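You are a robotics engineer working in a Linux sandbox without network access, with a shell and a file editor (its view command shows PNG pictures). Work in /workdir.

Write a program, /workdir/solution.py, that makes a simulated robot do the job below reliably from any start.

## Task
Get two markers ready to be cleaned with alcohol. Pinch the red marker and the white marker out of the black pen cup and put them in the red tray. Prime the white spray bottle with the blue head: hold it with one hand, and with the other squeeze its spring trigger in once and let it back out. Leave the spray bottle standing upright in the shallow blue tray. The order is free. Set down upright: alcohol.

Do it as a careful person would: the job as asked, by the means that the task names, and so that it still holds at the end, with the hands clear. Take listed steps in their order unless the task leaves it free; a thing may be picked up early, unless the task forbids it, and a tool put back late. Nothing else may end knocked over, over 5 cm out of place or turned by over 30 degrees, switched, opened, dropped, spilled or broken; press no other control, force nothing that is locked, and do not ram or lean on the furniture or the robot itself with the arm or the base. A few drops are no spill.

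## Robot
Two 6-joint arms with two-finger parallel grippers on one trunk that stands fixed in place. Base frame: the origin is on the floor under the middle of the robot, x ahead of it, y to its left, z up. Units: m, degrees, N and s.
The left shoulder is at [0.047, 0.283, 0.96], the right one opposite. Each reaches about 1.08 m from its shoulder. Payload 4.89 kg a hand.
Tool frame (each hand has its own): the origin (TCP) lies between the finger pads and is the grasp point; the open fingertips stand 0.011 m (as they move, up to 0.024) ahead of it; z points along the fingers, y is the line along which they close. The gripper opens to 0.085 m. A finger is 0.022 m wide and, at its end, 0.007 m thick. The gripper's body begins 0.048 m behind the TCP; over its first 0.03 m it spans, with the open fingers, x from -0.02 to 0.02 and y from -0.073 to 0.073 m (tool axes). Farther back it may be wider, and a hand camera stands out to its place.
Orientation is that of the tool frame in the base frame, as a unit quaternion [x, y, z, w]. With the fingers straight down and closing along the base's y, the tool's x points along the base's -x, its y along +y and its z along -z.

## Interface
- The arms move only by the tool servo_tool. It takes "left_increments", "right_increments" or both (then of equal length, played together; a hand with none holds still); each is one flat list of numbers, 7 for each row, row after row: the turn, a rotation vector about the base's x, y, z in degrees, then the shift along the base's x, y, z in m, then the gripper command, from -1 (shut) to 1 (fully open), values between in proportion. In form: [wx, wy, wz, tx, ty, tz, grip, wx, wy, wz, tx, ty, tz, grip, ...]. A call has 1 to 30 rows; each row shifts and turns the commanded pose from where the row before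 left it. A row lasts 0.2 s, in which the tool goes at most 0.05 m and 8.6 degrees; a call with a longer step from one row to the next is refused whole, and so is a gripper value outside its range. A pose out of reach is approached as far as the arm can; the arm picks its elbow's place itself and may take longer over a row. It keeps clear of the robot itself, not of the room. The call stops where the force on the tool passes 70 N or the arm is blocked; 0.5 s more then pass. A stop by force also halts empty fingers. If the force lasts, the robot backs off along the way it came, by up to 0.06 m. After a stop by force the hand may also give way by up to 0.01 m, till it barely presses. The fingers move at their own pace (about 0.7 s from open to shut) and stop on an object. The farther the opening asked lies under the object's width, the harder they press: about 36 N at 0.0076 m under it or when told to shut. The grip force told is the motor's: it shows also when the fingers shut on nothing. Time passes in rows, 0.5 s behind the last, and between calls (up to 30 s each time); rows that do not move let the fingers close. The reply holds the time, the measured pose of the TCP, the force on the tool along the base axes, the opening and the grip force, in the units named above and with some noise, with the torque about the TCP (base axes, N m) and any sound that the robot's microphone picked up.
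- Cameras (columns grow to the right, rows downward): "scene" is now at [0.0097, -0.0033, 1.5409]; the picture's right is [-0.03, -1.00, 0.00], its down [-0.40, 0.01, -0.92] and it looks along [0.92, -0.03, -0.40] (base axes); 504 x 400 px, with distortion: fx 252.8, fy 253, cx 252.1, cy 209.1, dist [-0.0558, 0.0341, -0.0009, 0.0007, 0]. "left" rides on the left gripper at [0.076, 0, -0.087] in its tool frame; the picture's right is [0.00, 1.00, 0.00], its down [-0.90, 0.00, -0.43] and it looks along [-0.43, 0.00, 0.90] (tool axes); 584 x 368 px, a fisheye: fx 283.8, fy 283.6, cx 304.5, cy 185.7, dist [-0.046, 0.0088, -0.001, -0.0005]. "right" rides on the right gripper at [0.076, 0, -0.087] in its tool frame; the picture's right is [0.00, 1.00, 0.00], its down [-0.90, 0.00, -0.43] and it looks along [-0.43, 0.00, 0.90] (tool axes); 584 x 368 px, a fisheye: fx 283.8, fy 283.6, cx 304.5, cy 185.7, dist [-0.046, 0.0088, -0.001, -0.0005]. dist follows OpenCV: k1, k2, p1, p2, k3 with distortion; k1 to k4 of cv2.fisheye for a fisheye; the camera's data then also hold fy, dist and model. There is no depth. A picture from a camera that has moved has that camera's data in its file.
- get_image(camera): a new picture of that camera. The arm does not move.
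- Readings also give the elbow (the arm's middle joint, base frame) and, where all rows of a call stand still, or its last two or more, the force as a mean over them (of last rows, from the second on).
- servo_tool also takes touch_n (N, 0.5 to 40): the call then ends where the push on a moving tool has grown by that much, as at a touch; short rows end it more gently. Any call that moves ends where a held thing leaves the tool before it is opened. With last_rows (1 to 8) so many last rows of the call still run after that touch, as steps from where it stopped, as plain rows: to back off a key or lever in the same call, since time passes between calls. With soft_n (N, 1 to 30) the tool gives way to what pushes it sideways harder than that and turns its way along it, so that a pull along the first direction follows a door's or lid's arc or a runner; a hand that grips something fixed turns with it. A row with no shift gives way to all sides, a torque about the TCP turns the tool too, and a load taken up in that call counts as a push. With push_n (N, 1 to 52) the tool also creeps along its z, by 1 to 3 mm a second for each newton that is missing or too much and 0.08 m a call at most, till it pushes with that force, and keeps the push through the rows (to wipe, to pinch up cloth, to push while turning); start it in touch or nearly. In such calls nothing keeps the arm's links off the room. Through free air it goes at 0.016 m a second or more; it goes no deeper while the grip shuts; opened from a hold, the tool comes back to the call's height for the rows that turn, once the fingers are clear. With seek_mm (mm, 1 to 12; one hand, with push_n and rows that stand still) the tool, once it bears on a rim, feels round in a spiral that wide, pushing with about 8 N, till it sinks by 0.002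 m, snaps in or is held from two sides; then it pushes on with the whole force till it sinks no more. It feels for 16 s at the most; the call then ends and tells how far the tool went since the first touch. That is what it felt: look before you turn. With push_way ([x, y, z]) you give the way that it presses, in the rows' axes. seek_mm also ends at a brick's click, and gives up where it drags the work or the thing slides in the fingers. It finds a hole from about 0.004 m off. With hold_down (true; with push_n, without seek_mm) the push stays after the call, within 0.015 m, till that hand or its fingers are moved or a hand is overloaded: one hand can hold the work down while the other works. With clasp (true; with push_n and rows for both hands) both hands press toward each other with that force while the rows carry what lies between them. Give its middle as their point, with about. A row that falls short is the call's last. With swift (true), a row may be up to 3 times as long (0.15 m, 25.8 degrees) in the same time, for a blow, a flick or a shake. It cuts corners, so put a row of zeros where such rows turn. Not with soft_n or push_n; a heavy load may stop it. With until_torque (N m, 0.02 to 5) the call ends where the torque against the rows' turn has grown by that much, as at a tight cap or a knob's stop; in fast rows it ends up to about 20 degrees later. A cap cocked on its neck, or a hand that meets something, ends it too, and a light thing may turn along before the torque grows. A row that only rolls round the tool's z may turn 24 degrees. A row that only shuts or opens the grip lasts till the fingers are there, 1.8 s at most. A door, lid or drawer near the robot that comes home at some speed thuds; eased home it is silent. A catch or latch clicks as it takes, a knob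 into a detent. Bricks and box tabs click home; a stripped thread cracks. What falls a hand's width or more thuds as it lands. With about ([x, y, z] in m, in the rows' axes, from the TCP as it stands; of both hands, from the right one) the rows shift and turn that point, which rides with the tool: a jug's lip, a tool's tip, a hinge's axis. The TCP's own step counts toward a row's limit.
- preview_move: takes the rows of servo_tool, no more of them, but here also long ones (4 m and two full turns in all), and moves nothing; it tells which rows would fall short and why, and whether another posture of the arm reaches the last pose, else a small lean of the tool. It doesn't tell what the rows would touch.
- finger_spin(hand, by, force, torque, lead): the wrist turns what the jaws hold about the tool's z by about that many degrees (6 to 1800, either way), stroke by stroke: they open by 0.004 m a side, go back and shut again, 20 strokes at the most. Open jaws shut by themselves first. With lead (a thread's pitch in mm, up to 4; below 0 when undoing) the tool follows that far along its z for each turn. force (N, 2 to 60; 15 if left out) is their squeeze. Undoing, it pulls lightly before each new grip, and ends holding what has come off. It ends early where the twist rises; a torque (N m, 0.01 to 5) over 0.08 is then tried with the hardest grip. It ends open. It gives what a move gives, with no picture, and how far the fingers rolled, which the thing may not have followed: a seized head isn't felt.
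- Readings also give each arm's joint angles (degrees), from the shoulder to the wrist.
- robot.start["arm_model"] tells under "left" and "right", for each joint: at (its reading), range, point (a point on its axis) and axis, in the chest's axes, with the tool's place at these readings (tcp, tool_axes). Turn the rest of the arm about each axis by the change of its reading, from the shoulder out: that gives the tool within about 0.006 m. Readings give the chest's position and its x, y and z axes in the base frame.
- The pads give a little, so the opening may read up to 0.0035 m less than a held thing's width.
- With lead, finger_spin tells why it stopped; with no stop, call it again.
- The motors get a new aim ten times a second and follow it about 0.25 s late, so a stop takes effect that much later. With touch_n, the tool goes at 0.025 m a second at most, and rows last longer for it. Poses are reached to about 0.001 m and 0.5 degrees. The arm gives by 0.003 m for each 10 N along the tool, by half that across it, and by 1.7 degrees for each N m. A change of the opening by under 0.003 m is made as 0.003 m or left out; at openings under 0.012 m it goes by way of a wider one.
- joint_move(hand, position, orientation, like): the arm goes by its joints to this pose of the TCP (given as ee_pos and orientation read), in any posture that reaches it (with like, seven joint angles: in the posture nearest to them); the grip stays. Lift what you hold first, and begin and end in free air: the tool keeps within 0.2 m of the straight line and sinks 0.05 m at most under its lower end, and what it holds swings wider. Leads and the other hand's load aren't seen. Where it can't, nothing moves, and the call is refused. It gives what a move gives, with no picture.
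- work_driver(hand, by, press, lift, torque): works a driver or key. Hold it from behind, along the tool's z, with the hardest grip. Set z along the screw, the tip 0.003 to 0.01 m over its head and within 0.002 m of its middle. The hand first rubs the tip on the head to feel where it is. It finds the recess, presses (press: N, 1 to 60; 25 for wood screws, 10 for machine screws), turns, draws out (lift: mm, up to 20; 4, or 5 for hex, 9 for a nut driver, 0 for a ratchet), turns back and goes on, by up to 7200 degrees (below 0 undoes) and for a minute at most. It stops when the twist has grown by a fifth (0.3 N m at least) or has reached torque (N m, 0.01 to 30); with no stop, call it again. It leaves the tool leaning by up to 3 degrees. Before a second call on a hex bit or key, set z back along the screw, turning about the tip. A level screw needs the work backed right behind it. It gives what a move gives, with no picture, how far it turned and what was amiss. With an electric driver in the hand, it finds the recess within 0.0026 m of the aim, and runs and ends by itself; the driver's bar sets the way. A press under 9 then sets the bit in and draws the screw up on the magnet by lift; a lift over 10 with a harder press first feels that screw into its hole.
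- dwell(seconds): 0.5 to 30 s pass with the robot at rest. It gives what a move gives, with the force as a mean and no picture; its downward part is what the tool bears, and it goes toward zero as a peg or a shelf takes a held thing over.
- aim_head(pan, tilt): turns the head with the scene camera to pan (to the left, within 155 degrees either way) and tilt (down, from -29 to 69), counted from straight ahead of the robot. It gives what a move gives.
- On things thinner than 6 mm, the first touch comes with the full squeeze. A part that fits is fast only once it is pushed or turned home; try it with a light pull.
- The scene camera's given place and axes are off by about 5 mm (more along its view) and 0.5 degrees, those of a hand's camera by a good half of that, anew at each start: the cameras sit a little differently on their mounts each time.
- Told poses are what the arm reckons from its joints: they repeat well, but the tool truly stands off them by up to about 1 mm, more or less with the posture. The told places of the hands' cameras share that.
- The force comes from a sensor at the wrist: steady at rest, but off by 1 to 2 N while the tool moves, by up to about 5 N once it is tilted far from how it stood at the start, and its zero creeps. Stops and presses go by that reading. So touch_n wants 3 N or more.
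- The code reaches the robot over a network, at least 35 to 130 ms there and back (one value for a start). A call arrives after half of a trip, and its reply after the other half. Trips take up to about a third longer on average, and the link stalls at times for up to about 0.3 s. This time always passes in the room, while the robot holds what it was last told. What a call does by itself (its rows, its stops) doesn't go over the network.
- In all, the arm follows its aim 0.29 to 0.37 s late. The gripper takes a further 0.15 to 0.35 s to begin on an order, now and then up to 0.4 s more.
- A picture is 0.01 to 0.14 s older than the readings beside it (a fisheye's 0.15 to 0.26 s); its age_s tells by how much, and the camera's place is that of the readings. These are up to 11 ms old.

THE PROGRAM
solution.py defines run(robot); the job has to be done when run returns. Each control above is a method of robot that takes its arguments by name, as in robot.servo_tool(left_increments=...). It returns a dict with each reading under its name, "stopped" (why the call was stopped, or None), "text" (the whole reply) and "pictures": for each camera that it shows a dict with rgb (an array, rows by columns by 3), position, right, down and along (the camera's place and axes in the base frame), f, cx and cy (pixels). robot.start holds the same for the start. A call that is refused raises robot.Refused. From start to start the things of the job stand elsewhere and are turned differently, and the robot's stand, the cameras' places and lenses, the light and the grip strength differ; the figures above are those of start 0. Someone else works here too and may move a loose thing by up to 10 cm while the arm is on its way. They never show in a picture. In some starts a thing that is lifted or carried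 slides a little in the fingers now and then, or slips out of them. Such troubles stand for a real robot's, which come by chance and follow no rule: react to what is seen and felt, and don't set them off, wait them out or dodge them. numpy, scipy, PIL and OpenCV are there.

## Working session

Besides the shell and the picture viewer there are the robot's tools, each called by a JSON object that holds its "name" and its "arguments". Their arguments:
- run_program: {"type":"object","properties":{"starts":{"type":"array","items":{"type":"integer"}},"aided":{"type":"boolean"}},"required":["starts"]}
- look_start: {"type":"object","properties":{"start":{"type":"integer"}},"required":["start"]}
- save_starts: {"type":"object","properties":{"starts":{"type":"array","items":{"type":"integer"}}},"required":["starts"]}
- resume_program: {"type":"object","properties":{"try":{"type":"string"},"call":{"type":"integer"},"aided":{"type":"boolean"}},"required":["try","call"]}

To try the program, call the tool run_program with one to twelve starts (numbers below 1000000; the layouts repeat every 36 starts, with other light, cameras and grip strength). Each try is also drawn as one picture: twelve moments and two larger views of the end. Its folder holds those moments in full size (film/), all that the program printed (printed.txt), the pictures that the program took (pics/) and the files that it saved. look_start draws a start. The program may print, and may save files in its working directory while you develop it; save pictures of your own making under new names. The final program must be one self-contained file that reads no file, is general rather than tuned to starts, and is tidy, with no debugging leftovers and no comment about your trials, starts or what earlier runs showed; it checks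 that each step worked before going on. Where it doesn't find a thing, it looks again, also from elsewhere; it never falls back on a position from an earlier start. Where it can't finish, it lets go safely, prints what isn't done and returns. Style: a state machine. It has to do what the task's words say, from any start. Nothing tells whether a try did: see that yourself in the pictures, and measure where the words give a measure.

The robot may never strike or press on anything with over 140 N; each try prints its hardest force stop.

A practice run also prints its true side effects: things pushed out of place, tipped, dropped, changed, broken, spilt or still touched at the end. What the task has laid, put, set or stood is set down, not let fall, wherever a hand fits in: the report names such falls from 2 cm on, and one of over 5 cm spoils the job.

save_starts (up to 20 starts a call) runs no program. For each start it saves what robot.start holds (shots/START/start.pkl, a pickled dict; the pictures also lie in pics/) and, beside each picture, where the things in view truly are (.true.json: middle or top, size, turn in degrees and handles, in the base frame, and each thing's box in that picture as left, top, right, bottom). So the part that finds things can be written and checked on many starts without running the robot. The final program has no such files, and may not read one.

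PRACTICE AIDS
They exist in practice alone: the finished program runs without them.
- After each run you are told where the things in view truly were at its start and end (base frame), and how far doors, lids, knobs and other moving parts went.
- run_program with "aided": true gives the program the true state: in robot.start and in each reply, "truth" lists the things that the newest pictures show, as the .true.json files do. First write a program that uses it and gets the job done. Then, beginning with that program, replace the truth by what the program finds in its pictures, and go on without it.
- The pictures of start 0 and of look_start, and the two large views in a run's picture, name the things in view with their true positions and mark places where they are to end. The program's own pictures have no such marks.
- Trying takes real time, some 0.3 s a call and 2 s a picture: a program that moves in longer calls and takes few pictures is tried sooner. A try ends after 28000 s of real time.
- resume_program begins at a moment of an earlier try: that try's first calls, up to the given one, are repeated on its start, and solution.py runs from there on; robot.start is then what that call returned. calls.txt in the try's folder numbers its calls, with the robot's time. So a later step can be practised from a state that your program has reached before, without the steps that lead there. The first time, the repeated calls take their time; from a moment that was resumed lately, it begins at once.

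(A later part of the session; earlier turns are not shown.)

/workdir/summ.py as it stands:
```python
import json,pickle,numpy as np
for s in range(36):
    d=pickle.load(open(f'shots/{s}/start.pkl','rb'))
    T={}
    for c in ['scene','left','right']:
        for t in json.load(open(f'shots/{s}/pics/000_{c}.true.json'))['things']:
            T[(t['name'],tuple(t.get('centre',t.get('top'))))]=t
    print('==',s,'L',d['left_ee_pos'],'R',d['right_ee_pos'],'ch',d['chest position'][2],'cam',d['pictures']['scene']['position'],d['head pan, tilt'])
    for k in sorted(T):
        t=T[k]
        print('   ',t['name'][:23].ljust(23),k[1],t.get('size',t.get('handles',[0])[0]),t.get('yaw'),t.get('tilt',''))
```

View /workdir/v/all0.png

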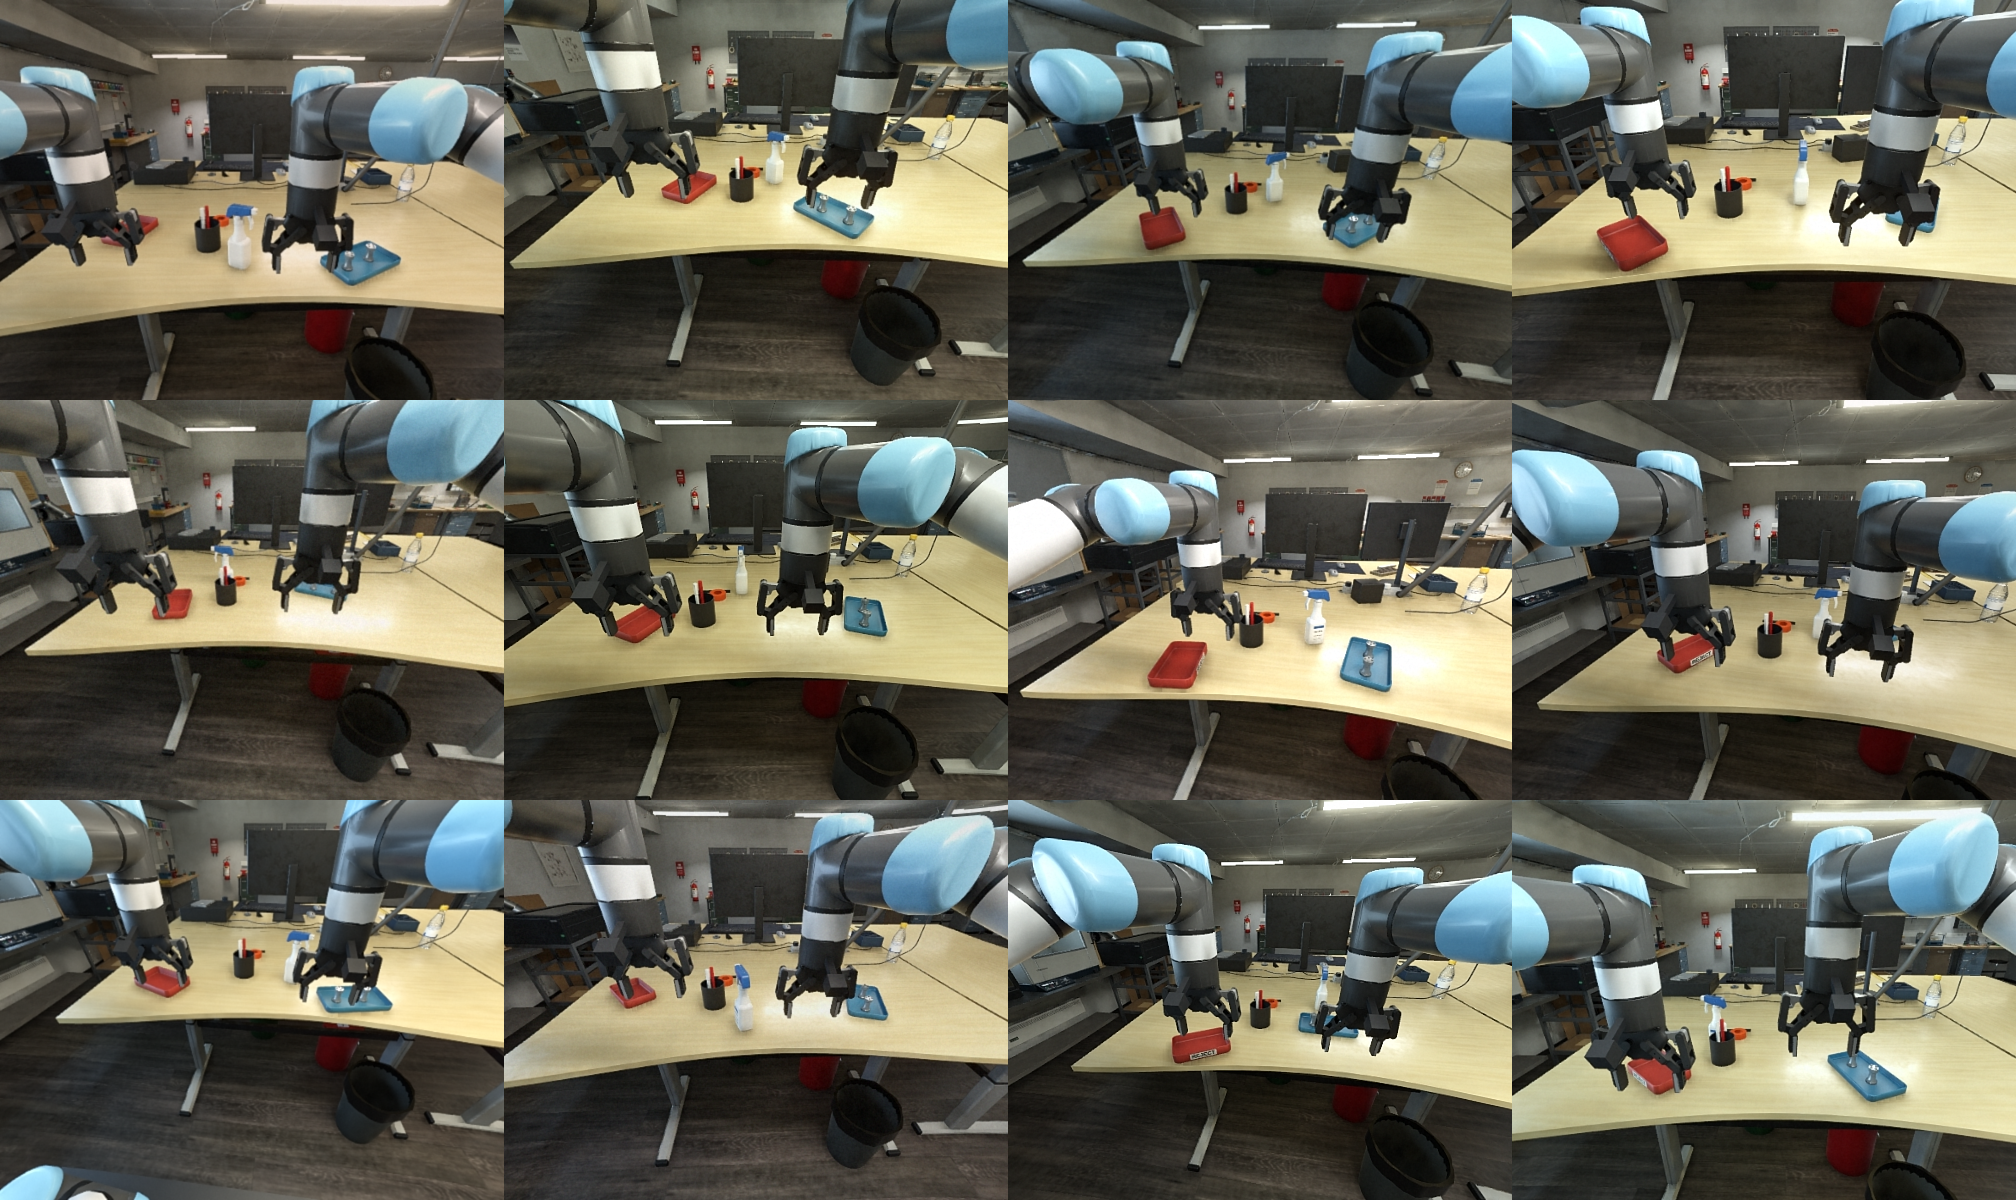

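```bash
cd /workdir; python3 summ.py | tail -n +150
```

```text
== 19 L [0.4181, 0.2237, 1.2758] R [0.3546, -0.1572, 1.3171] ch 0.96 cam [ 0.0105 -0.0045  1.5498] [-2.7, 18.1]
    alcohol sprayer         (1.007, -0.018, 1.156) [0.098, 0.05, 0.212] -131.0 0
    alcohol sprayer trigger (1.027, 0.005, 1.217) [1.031, 0.01, 1.211] None 
    drip tray               (0.772, -0.464, 1.054) [0.232, 0.132] -105.0 
    marker pen              (0.853, 0.142, 1.129) [0.014, 0.014, 0.15] 0.0 0
    marker pen              (0.874, 0.13, 1.129) [0.014, 0.014, 0.15] 0.0 0
    red tray                (0.834, 0.388, 1.067) [0.2, 0.13, 0.035] 44.0 0
== 20 L [0.4218, 0.2172, 1.2758] R [0.4257, -0.2092, 1.2756] ch 0.9598 cam [0.0063 0.0055 1.5262] [3.4, 32.2]
    alcohol sprayer         (1.035, -0.126, 1.156) [0.098, 0.05, 0.212] -151.0 0
    alcohol sprayer trigger (1.061, -0.111, 1.217) [1.067, -0.108, 1.211] None 
    drip tray               (0.731, -0.311, 1.054) [0.232, 0.132] -124.0 
    drip tray               (0.731, -0.311, 1.062) [0.24, 0.14, 0.025] -124.0 0
    marker pen              (0.753, 0.092, 1.129) [0.014, 0.014, 0.15] 0.0 0
    marker pen              (0.774, 0.08, 1.129) [0.014, 0.014, 0.15] 0.0 0
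    pen cup                 (0.76, 0.08, 1.097) [0.09, 0.09, 0.095] 0.0 0
    red tray                (0.6, 0.414, 1.067) [0.2, 0.13, 0.035] -18.0 0
    wet resin figure        (0.709, -0.344, 1.08) [0.034, 0.034, 0.052] 56.0 0
    wet resin figure        (0.764, -0.261, 1.08) [0.034, 0.034, 0.052] 56.0 0
== 21 L [0.3598, 0.1449, 1.2764] R [0.428, -0.204, 1.2758] ch 0.9599 cam [0.0068 0.0023 1.5274] [1.4, 31.5]
    alcohol sprayer         (0.831, -0.131, 1.156) [0.098, 0.05, 0.212] -80.0 0
    alcohol sprayer trigger (0.826, -0.101, 1.217) [0.825, -0.095, 1.211] None 
    drip tray               (0.842, -0.423, 1.054) [0.232, 0.132] 130.0 
    marker pen              (0.853, 0.142, 1.129) [0.014, 0.014, 0.15] 0.0 0
    marker pen              (0.874, 0.13, 1.129) [0.014, 0.014, 0.15] 0.0 0
    red tray                (0.727, 0.476, 1.067) [0.2, 0.13, 0.035] 173.0 0
== 22 L [0.4301, 0.201, 1.2758] R [0.374, -0.1037, 1.2758] ch 0.9599 cam [0.0103 0.003  1.5454] [1.8, 20.7]
    alcohol sprayer         (0.96, -0.013, 1.156) [0.098, 0.05, 0.212] 46.0 0
    alcohol sprayer trigger (0.939, -0.034, 1.217) [0.934, -0.039, 1.211] None 
    drip tray               (0.818, -0.358, 1.054) [0.232, 0.132] -86.0 
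    marker pen              (0.803, 0.192, 1.129) [0.014, 0.014, 0.15] 0.0 0
    marker pen              (0.824, 0.18, 1.129) [0.014, 0.014, 0.15] 0.0 0
    pen cup                 (0.81, 0.18, 1.097) [0.09, 0.09, 0.095] 0.0 0
    red tray                (0.833, 0.41, 1.067) [0.2, 0.13, 0.035] 33.0 0
== 23 L [0.4256, 0.2097, 1.2756] R [0.3602, -0.1455, 1.2766] ch 0.96 cam [ 0.0099 -0.0091  1.5445] [-5.4, 21.2]
    alcohol sprayer         (0.847, -0.05, 1.156) [0.098, 0.05, 0.212] 131.0 0
    alcohol sprayer trigger (0.866, -0.073, 1.217) [0.871, -0.078, 1.211] None 
    drip tray               (0.819, -0.372, 1.054) [0.232, 0.132] 39.0 
    marker pen              (0.803, 0.192, 1.129) [0.014, 0.014, 0.15] 0.0 0
    marker pen              (0.824, 0.18, 1.129) [0.014, 0.014, 0.15] 0.0 0
    pen cup                 (0.81, 0.18, 1.097) [0.09, 0.09, 0.095] 0.0 0
    red tray                (0.849, 0.525, 1.067) [0.2, 0.13, 0.035] 80.0 0
== 24 L [0.337, 0.1913, 1.301] R [0.3793, -0.0845, 1.2756] ch 0.9601 cam [0.0054 0.0154 1.5269] [9.6, 31.8]
    alcohol sprayer         (0.92, -0.061, 1.156) [0.098, 0.05, 0.212] -164.0 0
    drip tray               (0.692, -0.036, 1.054) [0.232, 0.132] -12.0 
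    drip tray               (0.692, -0.036, 1.062) [0.24, 0.14, 0.025] -12.0 0
    marker pen              (0.803, 0.142, 1.129) [0.014, 0.014, 0.15] 0.0 0
    marker pen              (0.824, 0.13, 1.129) [0.014, 0.014, 0.15] 0.0 0
    red tray                (0.633, 0.29, 1.067) [0.2, 0.13, 0.035] 73.0 0
    wet resin figure        (0.633, -0.023, 1.08) [0.034, 0.034, 0.052] 168.0 0
    wet resin figure        (0.731, -0.045, 1.08) [0.034, 0.034, 0.052] 168.0 0
== 25 L [0.3548, 0.1573, 1.2754] R [0.3638, -0.6172, 1.2757] ch 0.96 cam [0.0035 0.0077 1.5188] [4.9, 36.9]
    alcohol sprayer         (0.78, -0.178, 1.156) [0.098, 0.05, 0.212] -112.0 0
    alcohol sprayer trigger (0.791, -0.151, 1.217) [0.793, -0.144, 1.211] None 
    drip tray               (0.8, -0.379, 1.054) [0.232, 0.132] -87.0 
    marker pen              (0.753, 0.142, 1.129) [0.014, 0.014, 0.15] 0.0 0
    marker pen              (0.774, 0.13, 1.129) [0.014, 0.014, 0.15] 0.0 0
    pen cup                 (0.76, 0.13, 1.097) [0.09, 0.09, 0.095] 0.0 0
    red tray                (0.707, 0.391, 1.067) [0.2, 0.13, 0.035] 134.0 0
== 26 L [0.3532, 0.161, 1.323] R [0.374, -0.1052, 1.2763] ch 0.9598 cam [0.0057 0.0048 1.5243] [3.0, 33.4]
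    alcohol sprayer         (0.942, -0.104, 1.156) [0.098, 0.05, 0.212] -41.0 0
    alcohol sprayer trigger (0.919, -0.085, 1.217) [0.914, -0.08, 1.211] None 
    drip tray               (0.977, -0.3, 1.054) [0.232, 0.132] -143.0 
    marker pen              (0.853, 0.092, 1.129) [0.014, 0.014, 0.15] 0.0 0
    marker pen              (0.874, 0.08, 1.129) [0.014, 0.014, 0.15] 0.0 0
    red tray                (0.859, 0.366, 1.067) [0.2, 0.13, 0.035] -105.0 0
== 27 L [0.3434, 0.1805, 1.337] R [0.3531, -0.1617, 1.3027] ch 0.9598 cam [0.0056 0.0187 1.53  ] [11.5, 29.9]
    alcohol sprayer         (0.994, -0.221, 1.156) [0.098, 0.05, 0.212] -72.0 0
    alcohol sprayer trigger (0.985, -0.193, 1.217) [0.983, -0.186, 1.211] None 
    drip tray               (0.675, -0.125, 1.054) [0.232, 0.132] 42.0 
    drip tray               (0.675, -0.125, 1.062) [0.24, 0.14, 0.025] 42.0 0
    marker pen              (0.803, 0.142, 1.129) [0.014, 0.014, 0.15] 0.0 0
    marker pen              (0.824, 0.13, 1.129) [0.014, 0.014, 0.15] 0.0 0
    red tray                (0.61, 0.336, 1.067) [0.2, 0.13, 0.035] 51.0 0
    wet resin figure        (0.631, -0.165, 1.08) [0.034, 0.034, 0.052] -138.0 0
    wet resin figure        (0.705, -0.098, 1.08) [0.034, 0.034, 0.052] -138.0 0
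== 28 L [0.3413, 0.1839, 1.3313] R [0.3686, -0.1226, 1.2763] ch 0.9601 cam [ 0.0069 -0.0017  1.528 ] [-1.0, 31.2]
    alcohol sprayer         (1.02, -0.145, 1.156) [0.098, 0.05, 0.212] -78.0 0
    alcohol sprayer trigger (1.014, -0.116, 1.217) [1.012, -0.109, 1.211] None 
    drip tray               (0.69, -0.309, 1.054) [0.232, 0.132] 138.0 
    drip tray               (0.69, -0.309, 1.062) [0.24, 0.14, 0.025] 138.0 0
    marker pen              (0.753, 0.142, 1.129) [0.014, 0.014, 0.15] 0.0 0
    marker pen              (0.774, 0.13, 1.129) [0.014, 0.014, 0.15] 0.0 0
    red tray                (0.852, 0.509, 1.067) [0.2, 0.13, 0.035] 111.0 0
    wet resin figure        (0.66, -0.282, 1.08) [0.034, 0.034, 0.052] -42.0 0
== 29 L [0.3488, 0.1701, 1.3139] R [0.373, -0.1055, 1.276] ch 0.96 cam [0.0085 0.0123 1.5377] [7.4, 25.3]
    alcohol sprayer         (0.762, -0.055, 1.156) [0.098, 0.05, 0.212] 142.0 0
    alcohol sprayer trigger (0.786, -0.073, 1.217) [0.791, -0.077, 1.211] None 
    drip tray               (0.928, -0.327, 1.054) [0.232, 0.132] -133.0 
    marker pen              (0.753, 0.192, 1.129) [0.014, 0.014, 0.15] 0.0 0
    marker pen              (0.774, 0.18, 1.129) [0.014, 0.014, 0.15] 0.0 0
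    red tray                (0.649, 0.497, 1.067) [0.2, 0.13, 0.035] -50.0 0
== 30 L [0.3571, 0.1522, 1.3222] R [0.3673, -0.1243, 1.2755] ch 0.9601 cam [ 0.0032 -0.0077  1.5179] [-4.9, 37.4]
    alcohol sprayer         (1.044, -0.159, 1.156) [0.098, 0.05, 0.212] 71.0 0
    alcohol sprayer trigger (1.034, -0.187, 1.217) [1.032, -0.193, 1.211] None 
    drip tray               (0.67, -0.383, 1.054) [0.232, 0.132] 80.0 
    marker pen              (0.803, 0.142, 1.129) [0.014, 0.014, 0.15] 0.0 0
    marker pen              (0.824, 0.13, 1.129) [0.014, 0.014, 0.15] 0.0 0
    red tray                (0.925, 0.455, 1.067) [0.2, 0.13, 0.035] -105.0 0
    wet resin figure        (0.677, -0.344, 1.08) [0.034, 0.034, 0.052] -100.0 0
== 31 L [0.3428, 0.182, 1.3321] R [0.3625, -0.139, 1.2759] ch 0.9598 cam [ 0.0084 -0.0073  1.5346] [-4.4, 27.1]
    alcohol sprayer         (0.885, -0.135, 1.156) [0.098, 0.05, 0.212] 178.0 0
    drip tray               (0.807, -0.311, 1.054) [0.232, 0.132] 74.0 
    marker pen              (0.803, 0.142, 1.129) [0.014, 0.014, 0.15] 0.0 0
    marker pen              (0.824, 0.13, 1.129) [0.014, 0.014, 0.15] 0.0 0
    red tray                (0.874, 0.364, 1.067) [0.2, 0.13, 0.035] -136.0 0
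== 32 L [0.3461, 0.1756, 1.3125] R [0.3529, -0.162, 1.2761] ch 0.96 cam [ 1.2000e-03 -4.7000e-03  1.5131e+00] [-3.1, 40.6]
    alcohol sprayer         (0.676, -0.159, 1.156) [0.098, 0.05, 0.212] -121.0 0
    alcohol sprayer trigger (0.691, -0.133, 1.217) [0.695, -0.128, 1.211] None 
    drip tray               (0.784, -0.477, 1.054) [0.232, 0.132] -52.0 
    marker pen              (0.753, 0.092, 1.129) [0.014, 0.014, 0.15] 0.0 0
    marker pen              (0.774, 0.08, 1.129) [0.014, 0.014, 0.15] 0.0 0
    red tray                (0.797, 0.379, 1.067) [0.2, 0.13, 0.035] -107.0 0
== 33 L [0.3566, 0.1546, 1.2754] R [0.3678, -0.6091, 1.315] ch 0.9601 cam [ 0.0093 -0.0148  1.5457] [-8.9, 20.4]
    alcohol sprayer         (0.995, -0.18, 1.156) [0.098, 0.05, 0.212] 87.0 0
    alcohol sprayer trigger (0.993, -0.21, 1.217) [0.993, -0.217, 1.211] None 
    drip tray               (0.693, -0.291, 1.054) [0.232, 0.132] -129.0 
    marker pen              (0.803, 0.142, 1.129) [0.014, 0.014, 0.15] 0.0 0
    marker pen              (0.824, 0.13, 1.129) [0.014, 0.014, 0.15] 0.0 0
    red tray                (1.006, 0.425, 1.067) [0.2, 0.13, 0.035] 61.0 0
== 34 L [0.4138, 0.2319, 1.2764] R [0.3611, -0.1388, 1.2755] ch 0.96 cam [8.7000e-03 1.2000e-03 1.5347e+00] [0.7, 27.1]
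    alcohol sprayer         (0.854, -0.179, 1.156) [0.098, 0.05, 0.212] 22.0 0
    alcohol sprayer trigger (0.827, -0.191, 1.217) [0.82, -0.193, 1.211] None 
    drip tray               (0.909, -0.443, 1.054) [0.232, 0.132] -19.0 
    marker pen              (0.853, 0.192, 1.129) [0.014, 0.014, 0.15] 0.0 0
    marker pen              (0.874, 0.18, 1.129) [0.014, 0.014, 0.15] 0.0 0
    red tray                (0.747, 0.445, 1.067) [0.2, 0.13, 0.035] -152.0 0
== 35 L [0.3455, 0.1747, 1.3224] R [0.3646, -0.1322, 1.3377] ch 0.9601 cam [0.0092 0.0026 1.5375] [1.5, 25.4]
    alcohol sprayer         (0.991, -0.094, 1.156) [0.098, 0.05, 0.212] -64.0 0
    alcohol sprayer trigger (0.978, -0.067, 1.217) [0.975, -0.06, 1.211] None 
    drip tray               (0.597, -0.298, 1.054) [0.232, 0.132] -153.0 
    drip tray               (0.597, -0.298, 1.062) [0.24, 0.14, 0.025] -153.0 0
    marker pen              (0.753, 0.192, 1.129) [0.014, 0.014, 0.15] 0.0 0
    marker pen              (0.774, 0.18, 1.129) [0.014, 0.014, 0.15] 0.0 0
    red tray                (0.809, 0.522, 1.067) [0.2, 0.13, 0.035] -98.0 0
    wet resin figure        (0.561, -0.316, 1.08) [0.034, 0.034, 0.052] 27.0 0
    wet resin figure        (0.651, -0.271, 1.08) [0.034, 0.034, 0.052] 27.0 0
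```

View /workdir/v/all1.png

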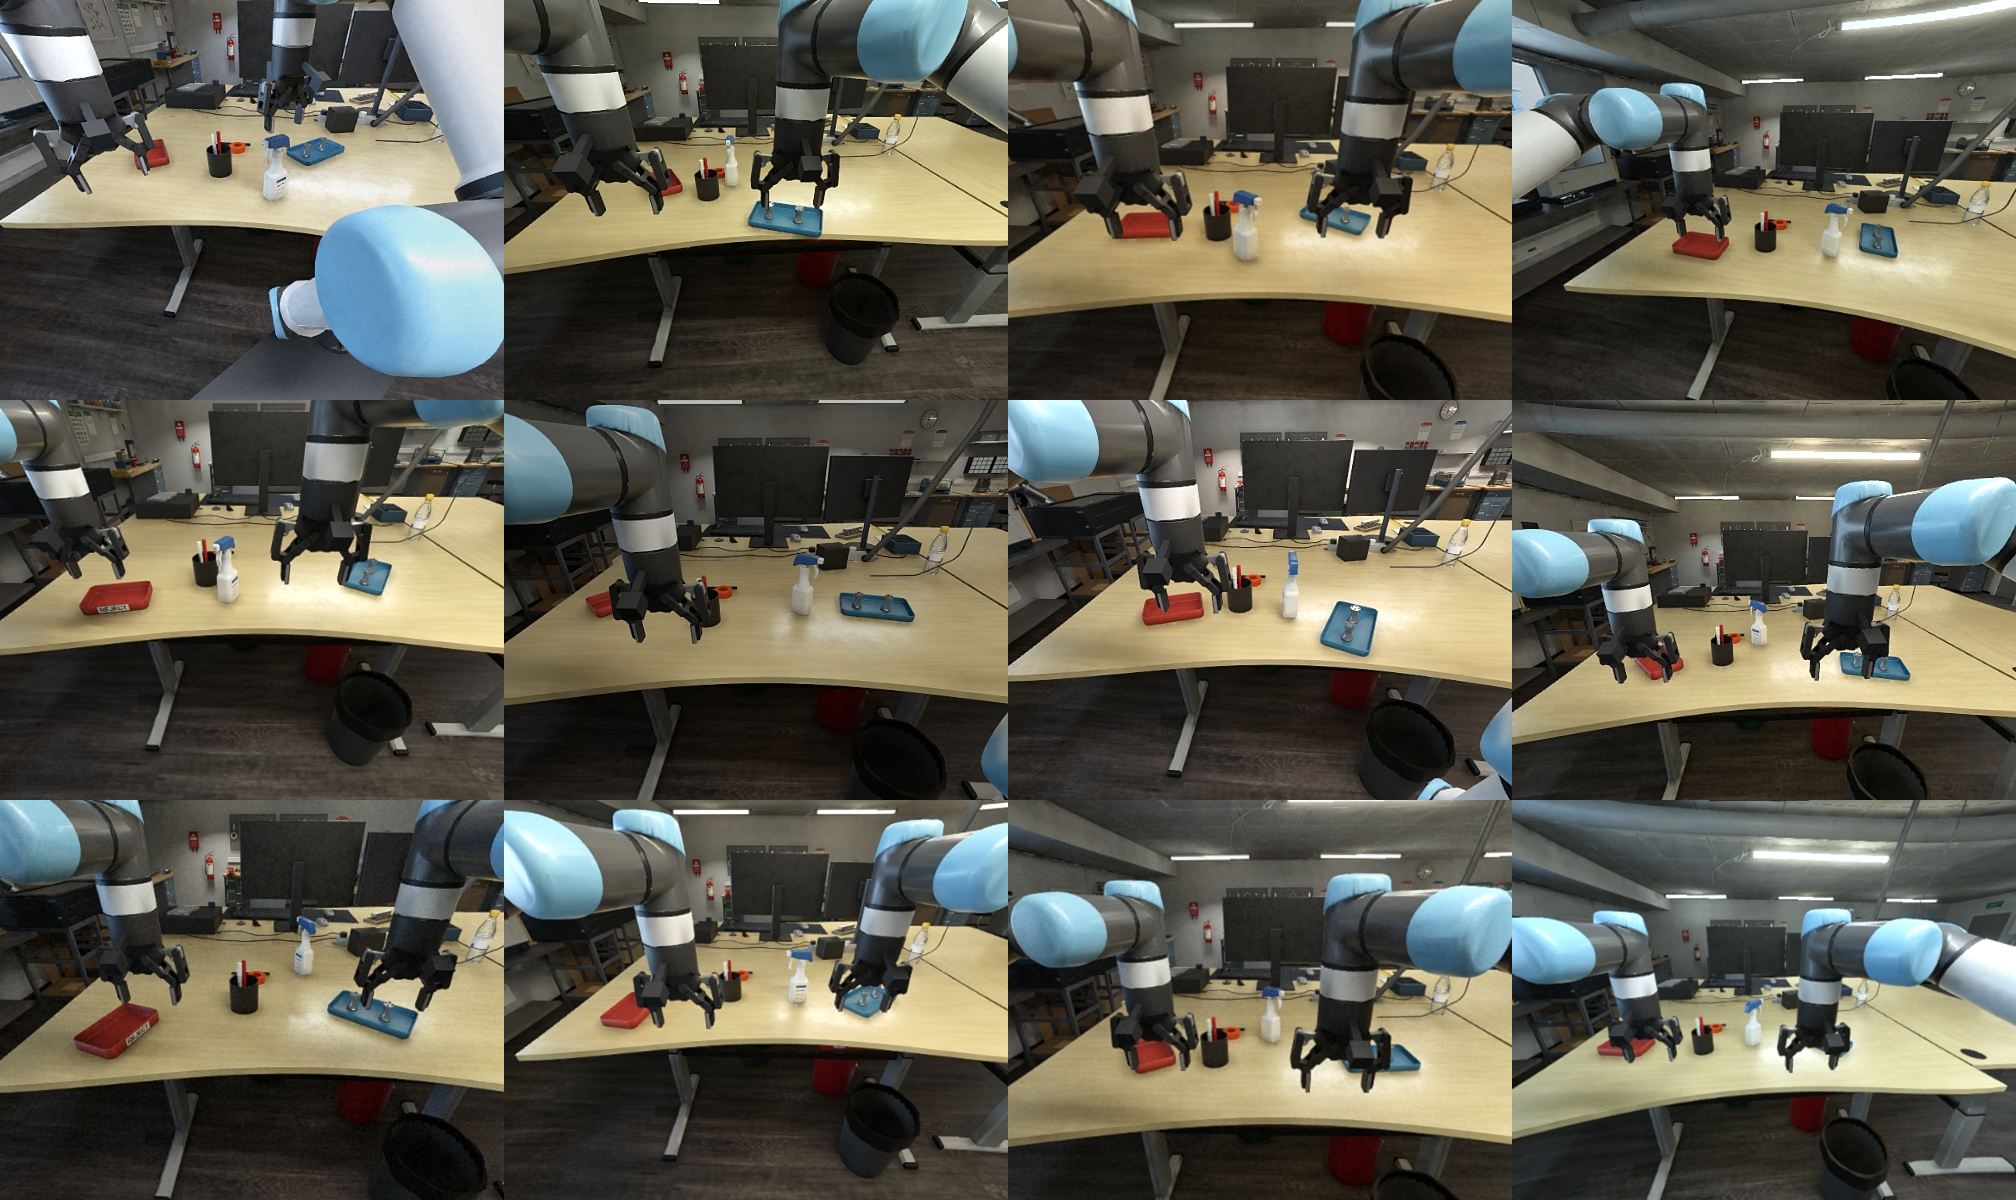

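View /workdir/v/all2.png

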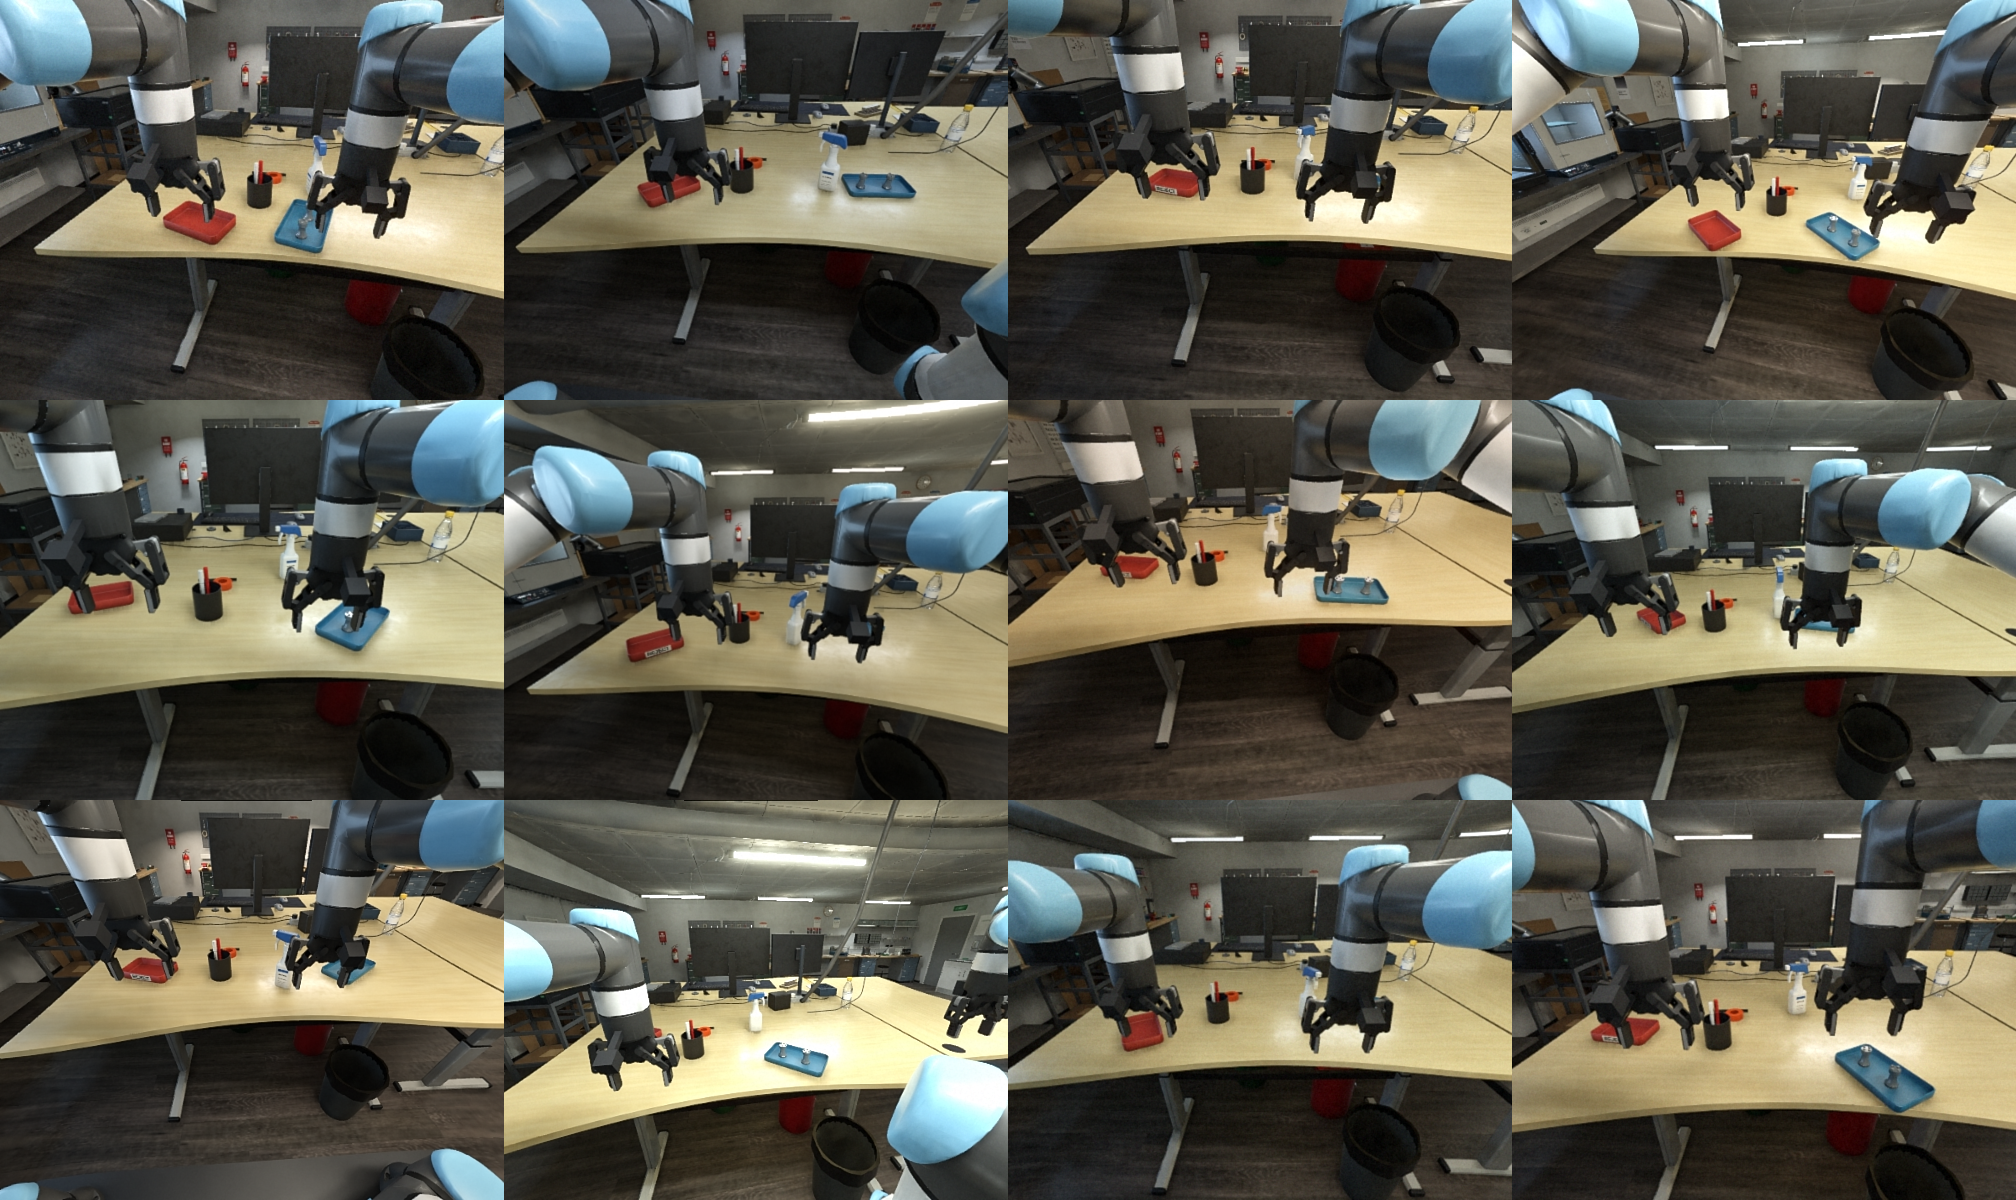

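```bash
cd /workdir; cat > explib.py <<'E'
import numpy as np, pickle, time
from scipy.spatial.transform import Rotation as Rot
def toolR(az, pitch, roll=0):
    """fingers along azimuth az, pitch below level; roll 0: camera on top."""
    a,p=np.radians([az,pitch])
    z=np.array([np.cos(a)*np.cos(p),np.sin(a)*np.cos(p),-np.sin(p)])
    x=np.array([np.cos(a)*np.sin(p),np.sin(a)*np.sin(p),np.cos(p)])
    R=np.column_stack([x,np.cross(z,x),z])
    return R@Rot.from_euler('z',roll,degrees=True).as_matrix()
class X:
    def __init__(s,robot):
        s.r=robot; s.last=robot.start; s.g={'left':1,'right':1}; s.n=0; s.log=[]
    def pose(s,h):
        return np.array(s.last[h+'_ee_pos']),Rot.from_quat(s.last[h+'_orientation']).as_matrix()
    def go(s,h,p,R=None,g=None,step=0.04,**kw):
        p0,R0=s.pose(h)
        if R is None: R=R0
        if g is not None: s.g[h]=g
        d=np.array(p)-p0; w=Rot.from_matrix(R@R0.T).as_rotvec(degrees=True)
        n=int(max(1,np.ceil(np.linalg.norm(d)/step),np.ceil(np.linalg.norm(w)/8)))
        rows=[[*(w/n),*(d/n),s.g[h]]]*n+[[0]*6+[s.g[h]]]*2
        while rows:
            s.last=s.r.servo_tool(**{h+'_increments':[float(v) for r in rows[:30] for v in r]},**kw); rows=rows[30:]
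            if s.last['stopped']: break
        p1,R1=s.pose(h)
        print(h,'t',s.last['t'],'err',np.round(p1-p,4),round(np.degrees(Rot.from_matrix(R1@R.T).magnitude()),2),s.last['stopped'],s.last[h+'_joint angles'],list(s.last.get('pictures',{})),'F',s.last[h+'_wrist_force'],'w',s.last[h+'_grip_width'],s.last[h+'_grip_force'])
        return s.last
    def snap(s,c,tag=''):
        r=s.r.get_image(camera=c)
        pickle.dump(dict(r,tag=tag,cam=c),open(f'snap_{s.n:02d}.pkl','wb')); s.n+=1
        return r
E
cat explib.py > solution.py; cat >> solution.py <<'E'
def run(robot):
    x=X(robot)
    print(robot.start.keys())
    r=x.go('right',[0.40,-0.45,1.40]); print(r['text']); print(r.keys())
    x.go('left',[0.40,0.45,1.40])
    r=robot.aim_head(pan=0,tilt=30); print(r['text'], list(r.get('pictures',{})))
    r=x.snap('scene'); print(r['text']); print(r.keys())
    B=np.array([0.686,0.008,1.16])
    print(robot.preview_move(right_increments=[0,-40,0,0.5,0,0,1])['text'])
    x.go('right',[0.45,-0.35,1.40],toolR(30,90,180))
    x.go('right',[0.45,-0.35,1.40],toolR(30,50,180))
    x.go('right',[0.45,-0.35,1.40],toolR(30,50,90))
    x.go('right',[0.45,-0.35,1.40],toolR(30,50,0))
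    x.snap('right'); x.snap('scene')
    for az,pit,d,dz in [(30,30,0.15,0.02),(30,20,0.10,0.02),(60,20,0.12,0.02),(60,50,0.15,0.03),(100,20,0.15,0.02),(140,20,0.15,0.02),(60,80,0.18,0.02)]:
        R=toolR(az,pit)
        x.go('right',B+[0,0,dz]-d*R[:,2],R)
        x.snap('right')
    x.snap('scene')
    for az,pit in [(0,60),(0,80)]:
        R=toolR(az,pit)
        x.go('right',np.array([0.688,-0.376,1.10])-0.2*R[:,2],R)
        x.snap('right')
    x.go('left',[0.50,0.35,1.40],toolR(-20,50,180))
    x.go('left',[0.50,0.35,1.40],toolR(-20,50,90))
    x.go('left',[0.50,0.35,1.40],toolR(-20,50,0))
    C=np.array([0.81,0.13,1.18])
    for az,pit,d in [(-30,45,0.15),(-30,30,0.07),(-60,30,0.1)]:
        R=toolR(az,pit)
        x.go('left',C-d*R[:,2],R)
        x.snap('left')
    R=toolR(0,45)
    x.go('left',np.array([0.914,0.451,1.10])-0.2*R[:,2],R); x.snap('left'); x.snap('scene')
E
```

```text
(no output)
```

{"name": "run_program", "arguments": {"starts": [0], "aided": true}}

```text
start 0: the program ran to its end; ended at 44 s after 42 calls; force stops 0; side effects: none; picture: runs/003_start0/film.png
truly, at the start (base frame, m): alcohol sprayer middle [0.686, 0.008, 1.156], turned 61.0 degrees; alcohol sprayer trigger middle [0.672, -0.018, 1.217], turned to -0.0 degrees (shut 0.0, open 20.0); drip tray top [0.688, -0.376, 1.054], turned -63.0 degrees; marker pen middle [0.824, 0.13, 1.129], turned 0.0 degrees; red tray middle [0.914, 0.451, 1.067], turned 163.0 degrees; marker pen middle [0.803, 0.142, 1.129], turned 0.0 degrees; wet resin figure middle [0.661, -0.322, 1.08], turned 117.0 degrees
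truly, at the end (base frame, m): alcohol sprayer middle [0.686, 0.008, 1.156], turned 61.0 degrees; alcohol sprayer trigger middle [0.672, -0.018, 1.217], turned to -0.0 degrees (shut 0.0, open 20.0); drip tray top [0.688, -0.376, 1.054], turned -63.0 degrees; marker pen middle [0.824, 0.13, 1.129], turned 0.0 degrees; red tray middle [0.914, 0.451, 1.067], turned 163.0 degrees; marker pen middle [0.803, 0.142, 1.129], turned 0.0 degrees; wet resin figure middle [0.661, -0.322, 1.08], turned 117.0 degrees; drip tray middle [0.688, -0.376, 1.062], turned -63.0 degrees; pen cup middle [0.81, 0.13, 1.097], turned 0.0 degrees; wet resin figure middle [0.706, -0.412, 1.08], turned 117.0 degrees
truly, parts that move: alcohol sprayer trigger turns from 0 (shut) to 20 (open) degrees: -0 at the start, -0 to -0 on the way, -0 at the end
5 err [-0.0002 -0.0006 -0.0002] 0.33 None [-33.4, -28.6, 0.0, 85.1, 77.4, 55.1, -56.6] [] F [-1.3, 1.6, 0.1] w 0.085 0.1
right t 13.9 err [-0.0002  0.0006 -0.0001] 0.44 None [-33.2, -28.3, 0.0, 84.7, 76.7, 55.1, -146.5] [] F [-0.9, 1.5, 0.0] w 0.085 0.0
right t 15.6 err [0.0009 0.0025 0.    ] 60.04 None [-32.3, -28.4, 0.0, 85.1, 78.3, 55.7, -175.3] [] F [-1.3, 1.3, -0.3] w 0.085 0.0
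right t 17.9 err [-0.0279 -0.062   0.032 ] 14.9 None [13.0, -13.8, 0.0, 108.5, 149.8, 78.2, -175.4] [] F [-1.6, 2.2, 0.4] w 0.085 0.1
right t 18.9 err [-0.0495 -0.0657  0.0609] 17.55 None [14.9, -11.2, 0.0, 109.8, 156.3, 79.7, -175.1] [] F [-1.9, 2.1, 0.6] w 0.085 0.1
right t 19.8 err [-0.0738 -0.0129  0.0532] 40.3 None [14.9, -11.0, 0.0, 110.1, 157.2, 79.3, -175.5] [] F [-1.7, 2.4, 0.8] w 0.085 0.0
right t 20.7 err [-0.0808 -0.0261 -0.0306] 44.75 None [15.0, -10.8, 0.0, 109.9, 157.3, 79.4, -175.4] [] F [-2.0, 2.4, 0.2] w 0.085 0.1
right t 21.6 err [-0.1526  0.0299  0.0419] 78.2 None [14.7, -10.6, 0.0, 110.1, 157.7, 78.4, -175.4] [] F [-1.9, 2.2, 0.3] w 0.085 0.1
right t 22.5 err [-0.2339 -0.0164  0.0419] 116.8 None [14.4, -10.3, 0.0, 110.0, 158.1, 77.5, -175.4] [] F [-2.4, 2.4, 0.5] w 0.085 0.1
right t 23.4 err [-0.109  -0.0776 -0.0831] 63.86 None [14.7, -10.0, 0.0, 109.3, 157.2, 77.7, -175.2] [] F [-2.0, 2.5, -0.1] w 0.085 0.0
right t 24.4 err [-0.025   0.2582  0.0015] 32.38 None [12.7, -11.3, 0.0, 108.5, 152.4, 78.0, -175.4] [] F [-1.6, 2.5, 0.6] w 0.085 0.0
right t 25.3 err [-0.0837  0.2419 -0.0211] 45.28 None [10.9, -11.4, 0.0, 106.4, 147.0, 78.0, -175.4] [] F [-1.4, 2.5, 0.3] w 0.085 0.0
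left t 27.6 err [ 0.0003 -0.0002 -0.0006] 0.24 None [-23.7, -23.4, 0.0, 85.4, 93.0, 63.7, -36.5] [] F [-0.6, 1.6, 1.6] w 0.085 0.0
left t 31.1 err [ 0.0001 -0.0001 -0.0002] 0.36 None [-23.7, -23.7, 0.0, 85.8, 93.7, 63.8, 53.9] [] F [0.6, 0.4, 1.6] w 0.085 0.1
left t 34.5 err [ 0.0003  0.0002 -0.0005] 0.26 None [-23.9, -23.7, 0.0, 85.8, 93.6, 63.5, 143.8] [] F [0.1, 0.4, 2.0] w 0.085 0.1
left t 37.2 err [-0.0006 -0.001   0.0002] 0.26 None [2.1, 6.4, 0.0, 82.3, 130.1, 70.7, 159.7] [] F [0.6, 0.3, 1.7] w 0.085 0.0
left t 38.9 err [-0.0003  0.0011 -0.0005] 0.16 None [2.2, 12.8, 0.0, 95.4, 164.9, 66.1, 165.0] [] F [-0.2, 1.4, 3.3] w 0.085 0.0
left t 40.8 err [-0.0003 -0.0002  0.0002] 0.16 None [-9.7, 15.9, 0.0, 84.4, 131.5, 35.7, 126.7] [] F [1.4, 0.6, 2.4] w 0.085 0.0
left t 43.5 err [0.0005 0.0001 0.0001] 0.47 None [-17.7, 8.5, 0.0, 86.9, 139.0, 77.3, 166.9] [] F [0.0, 0.1, 2.4] w 0.085 0.0
```

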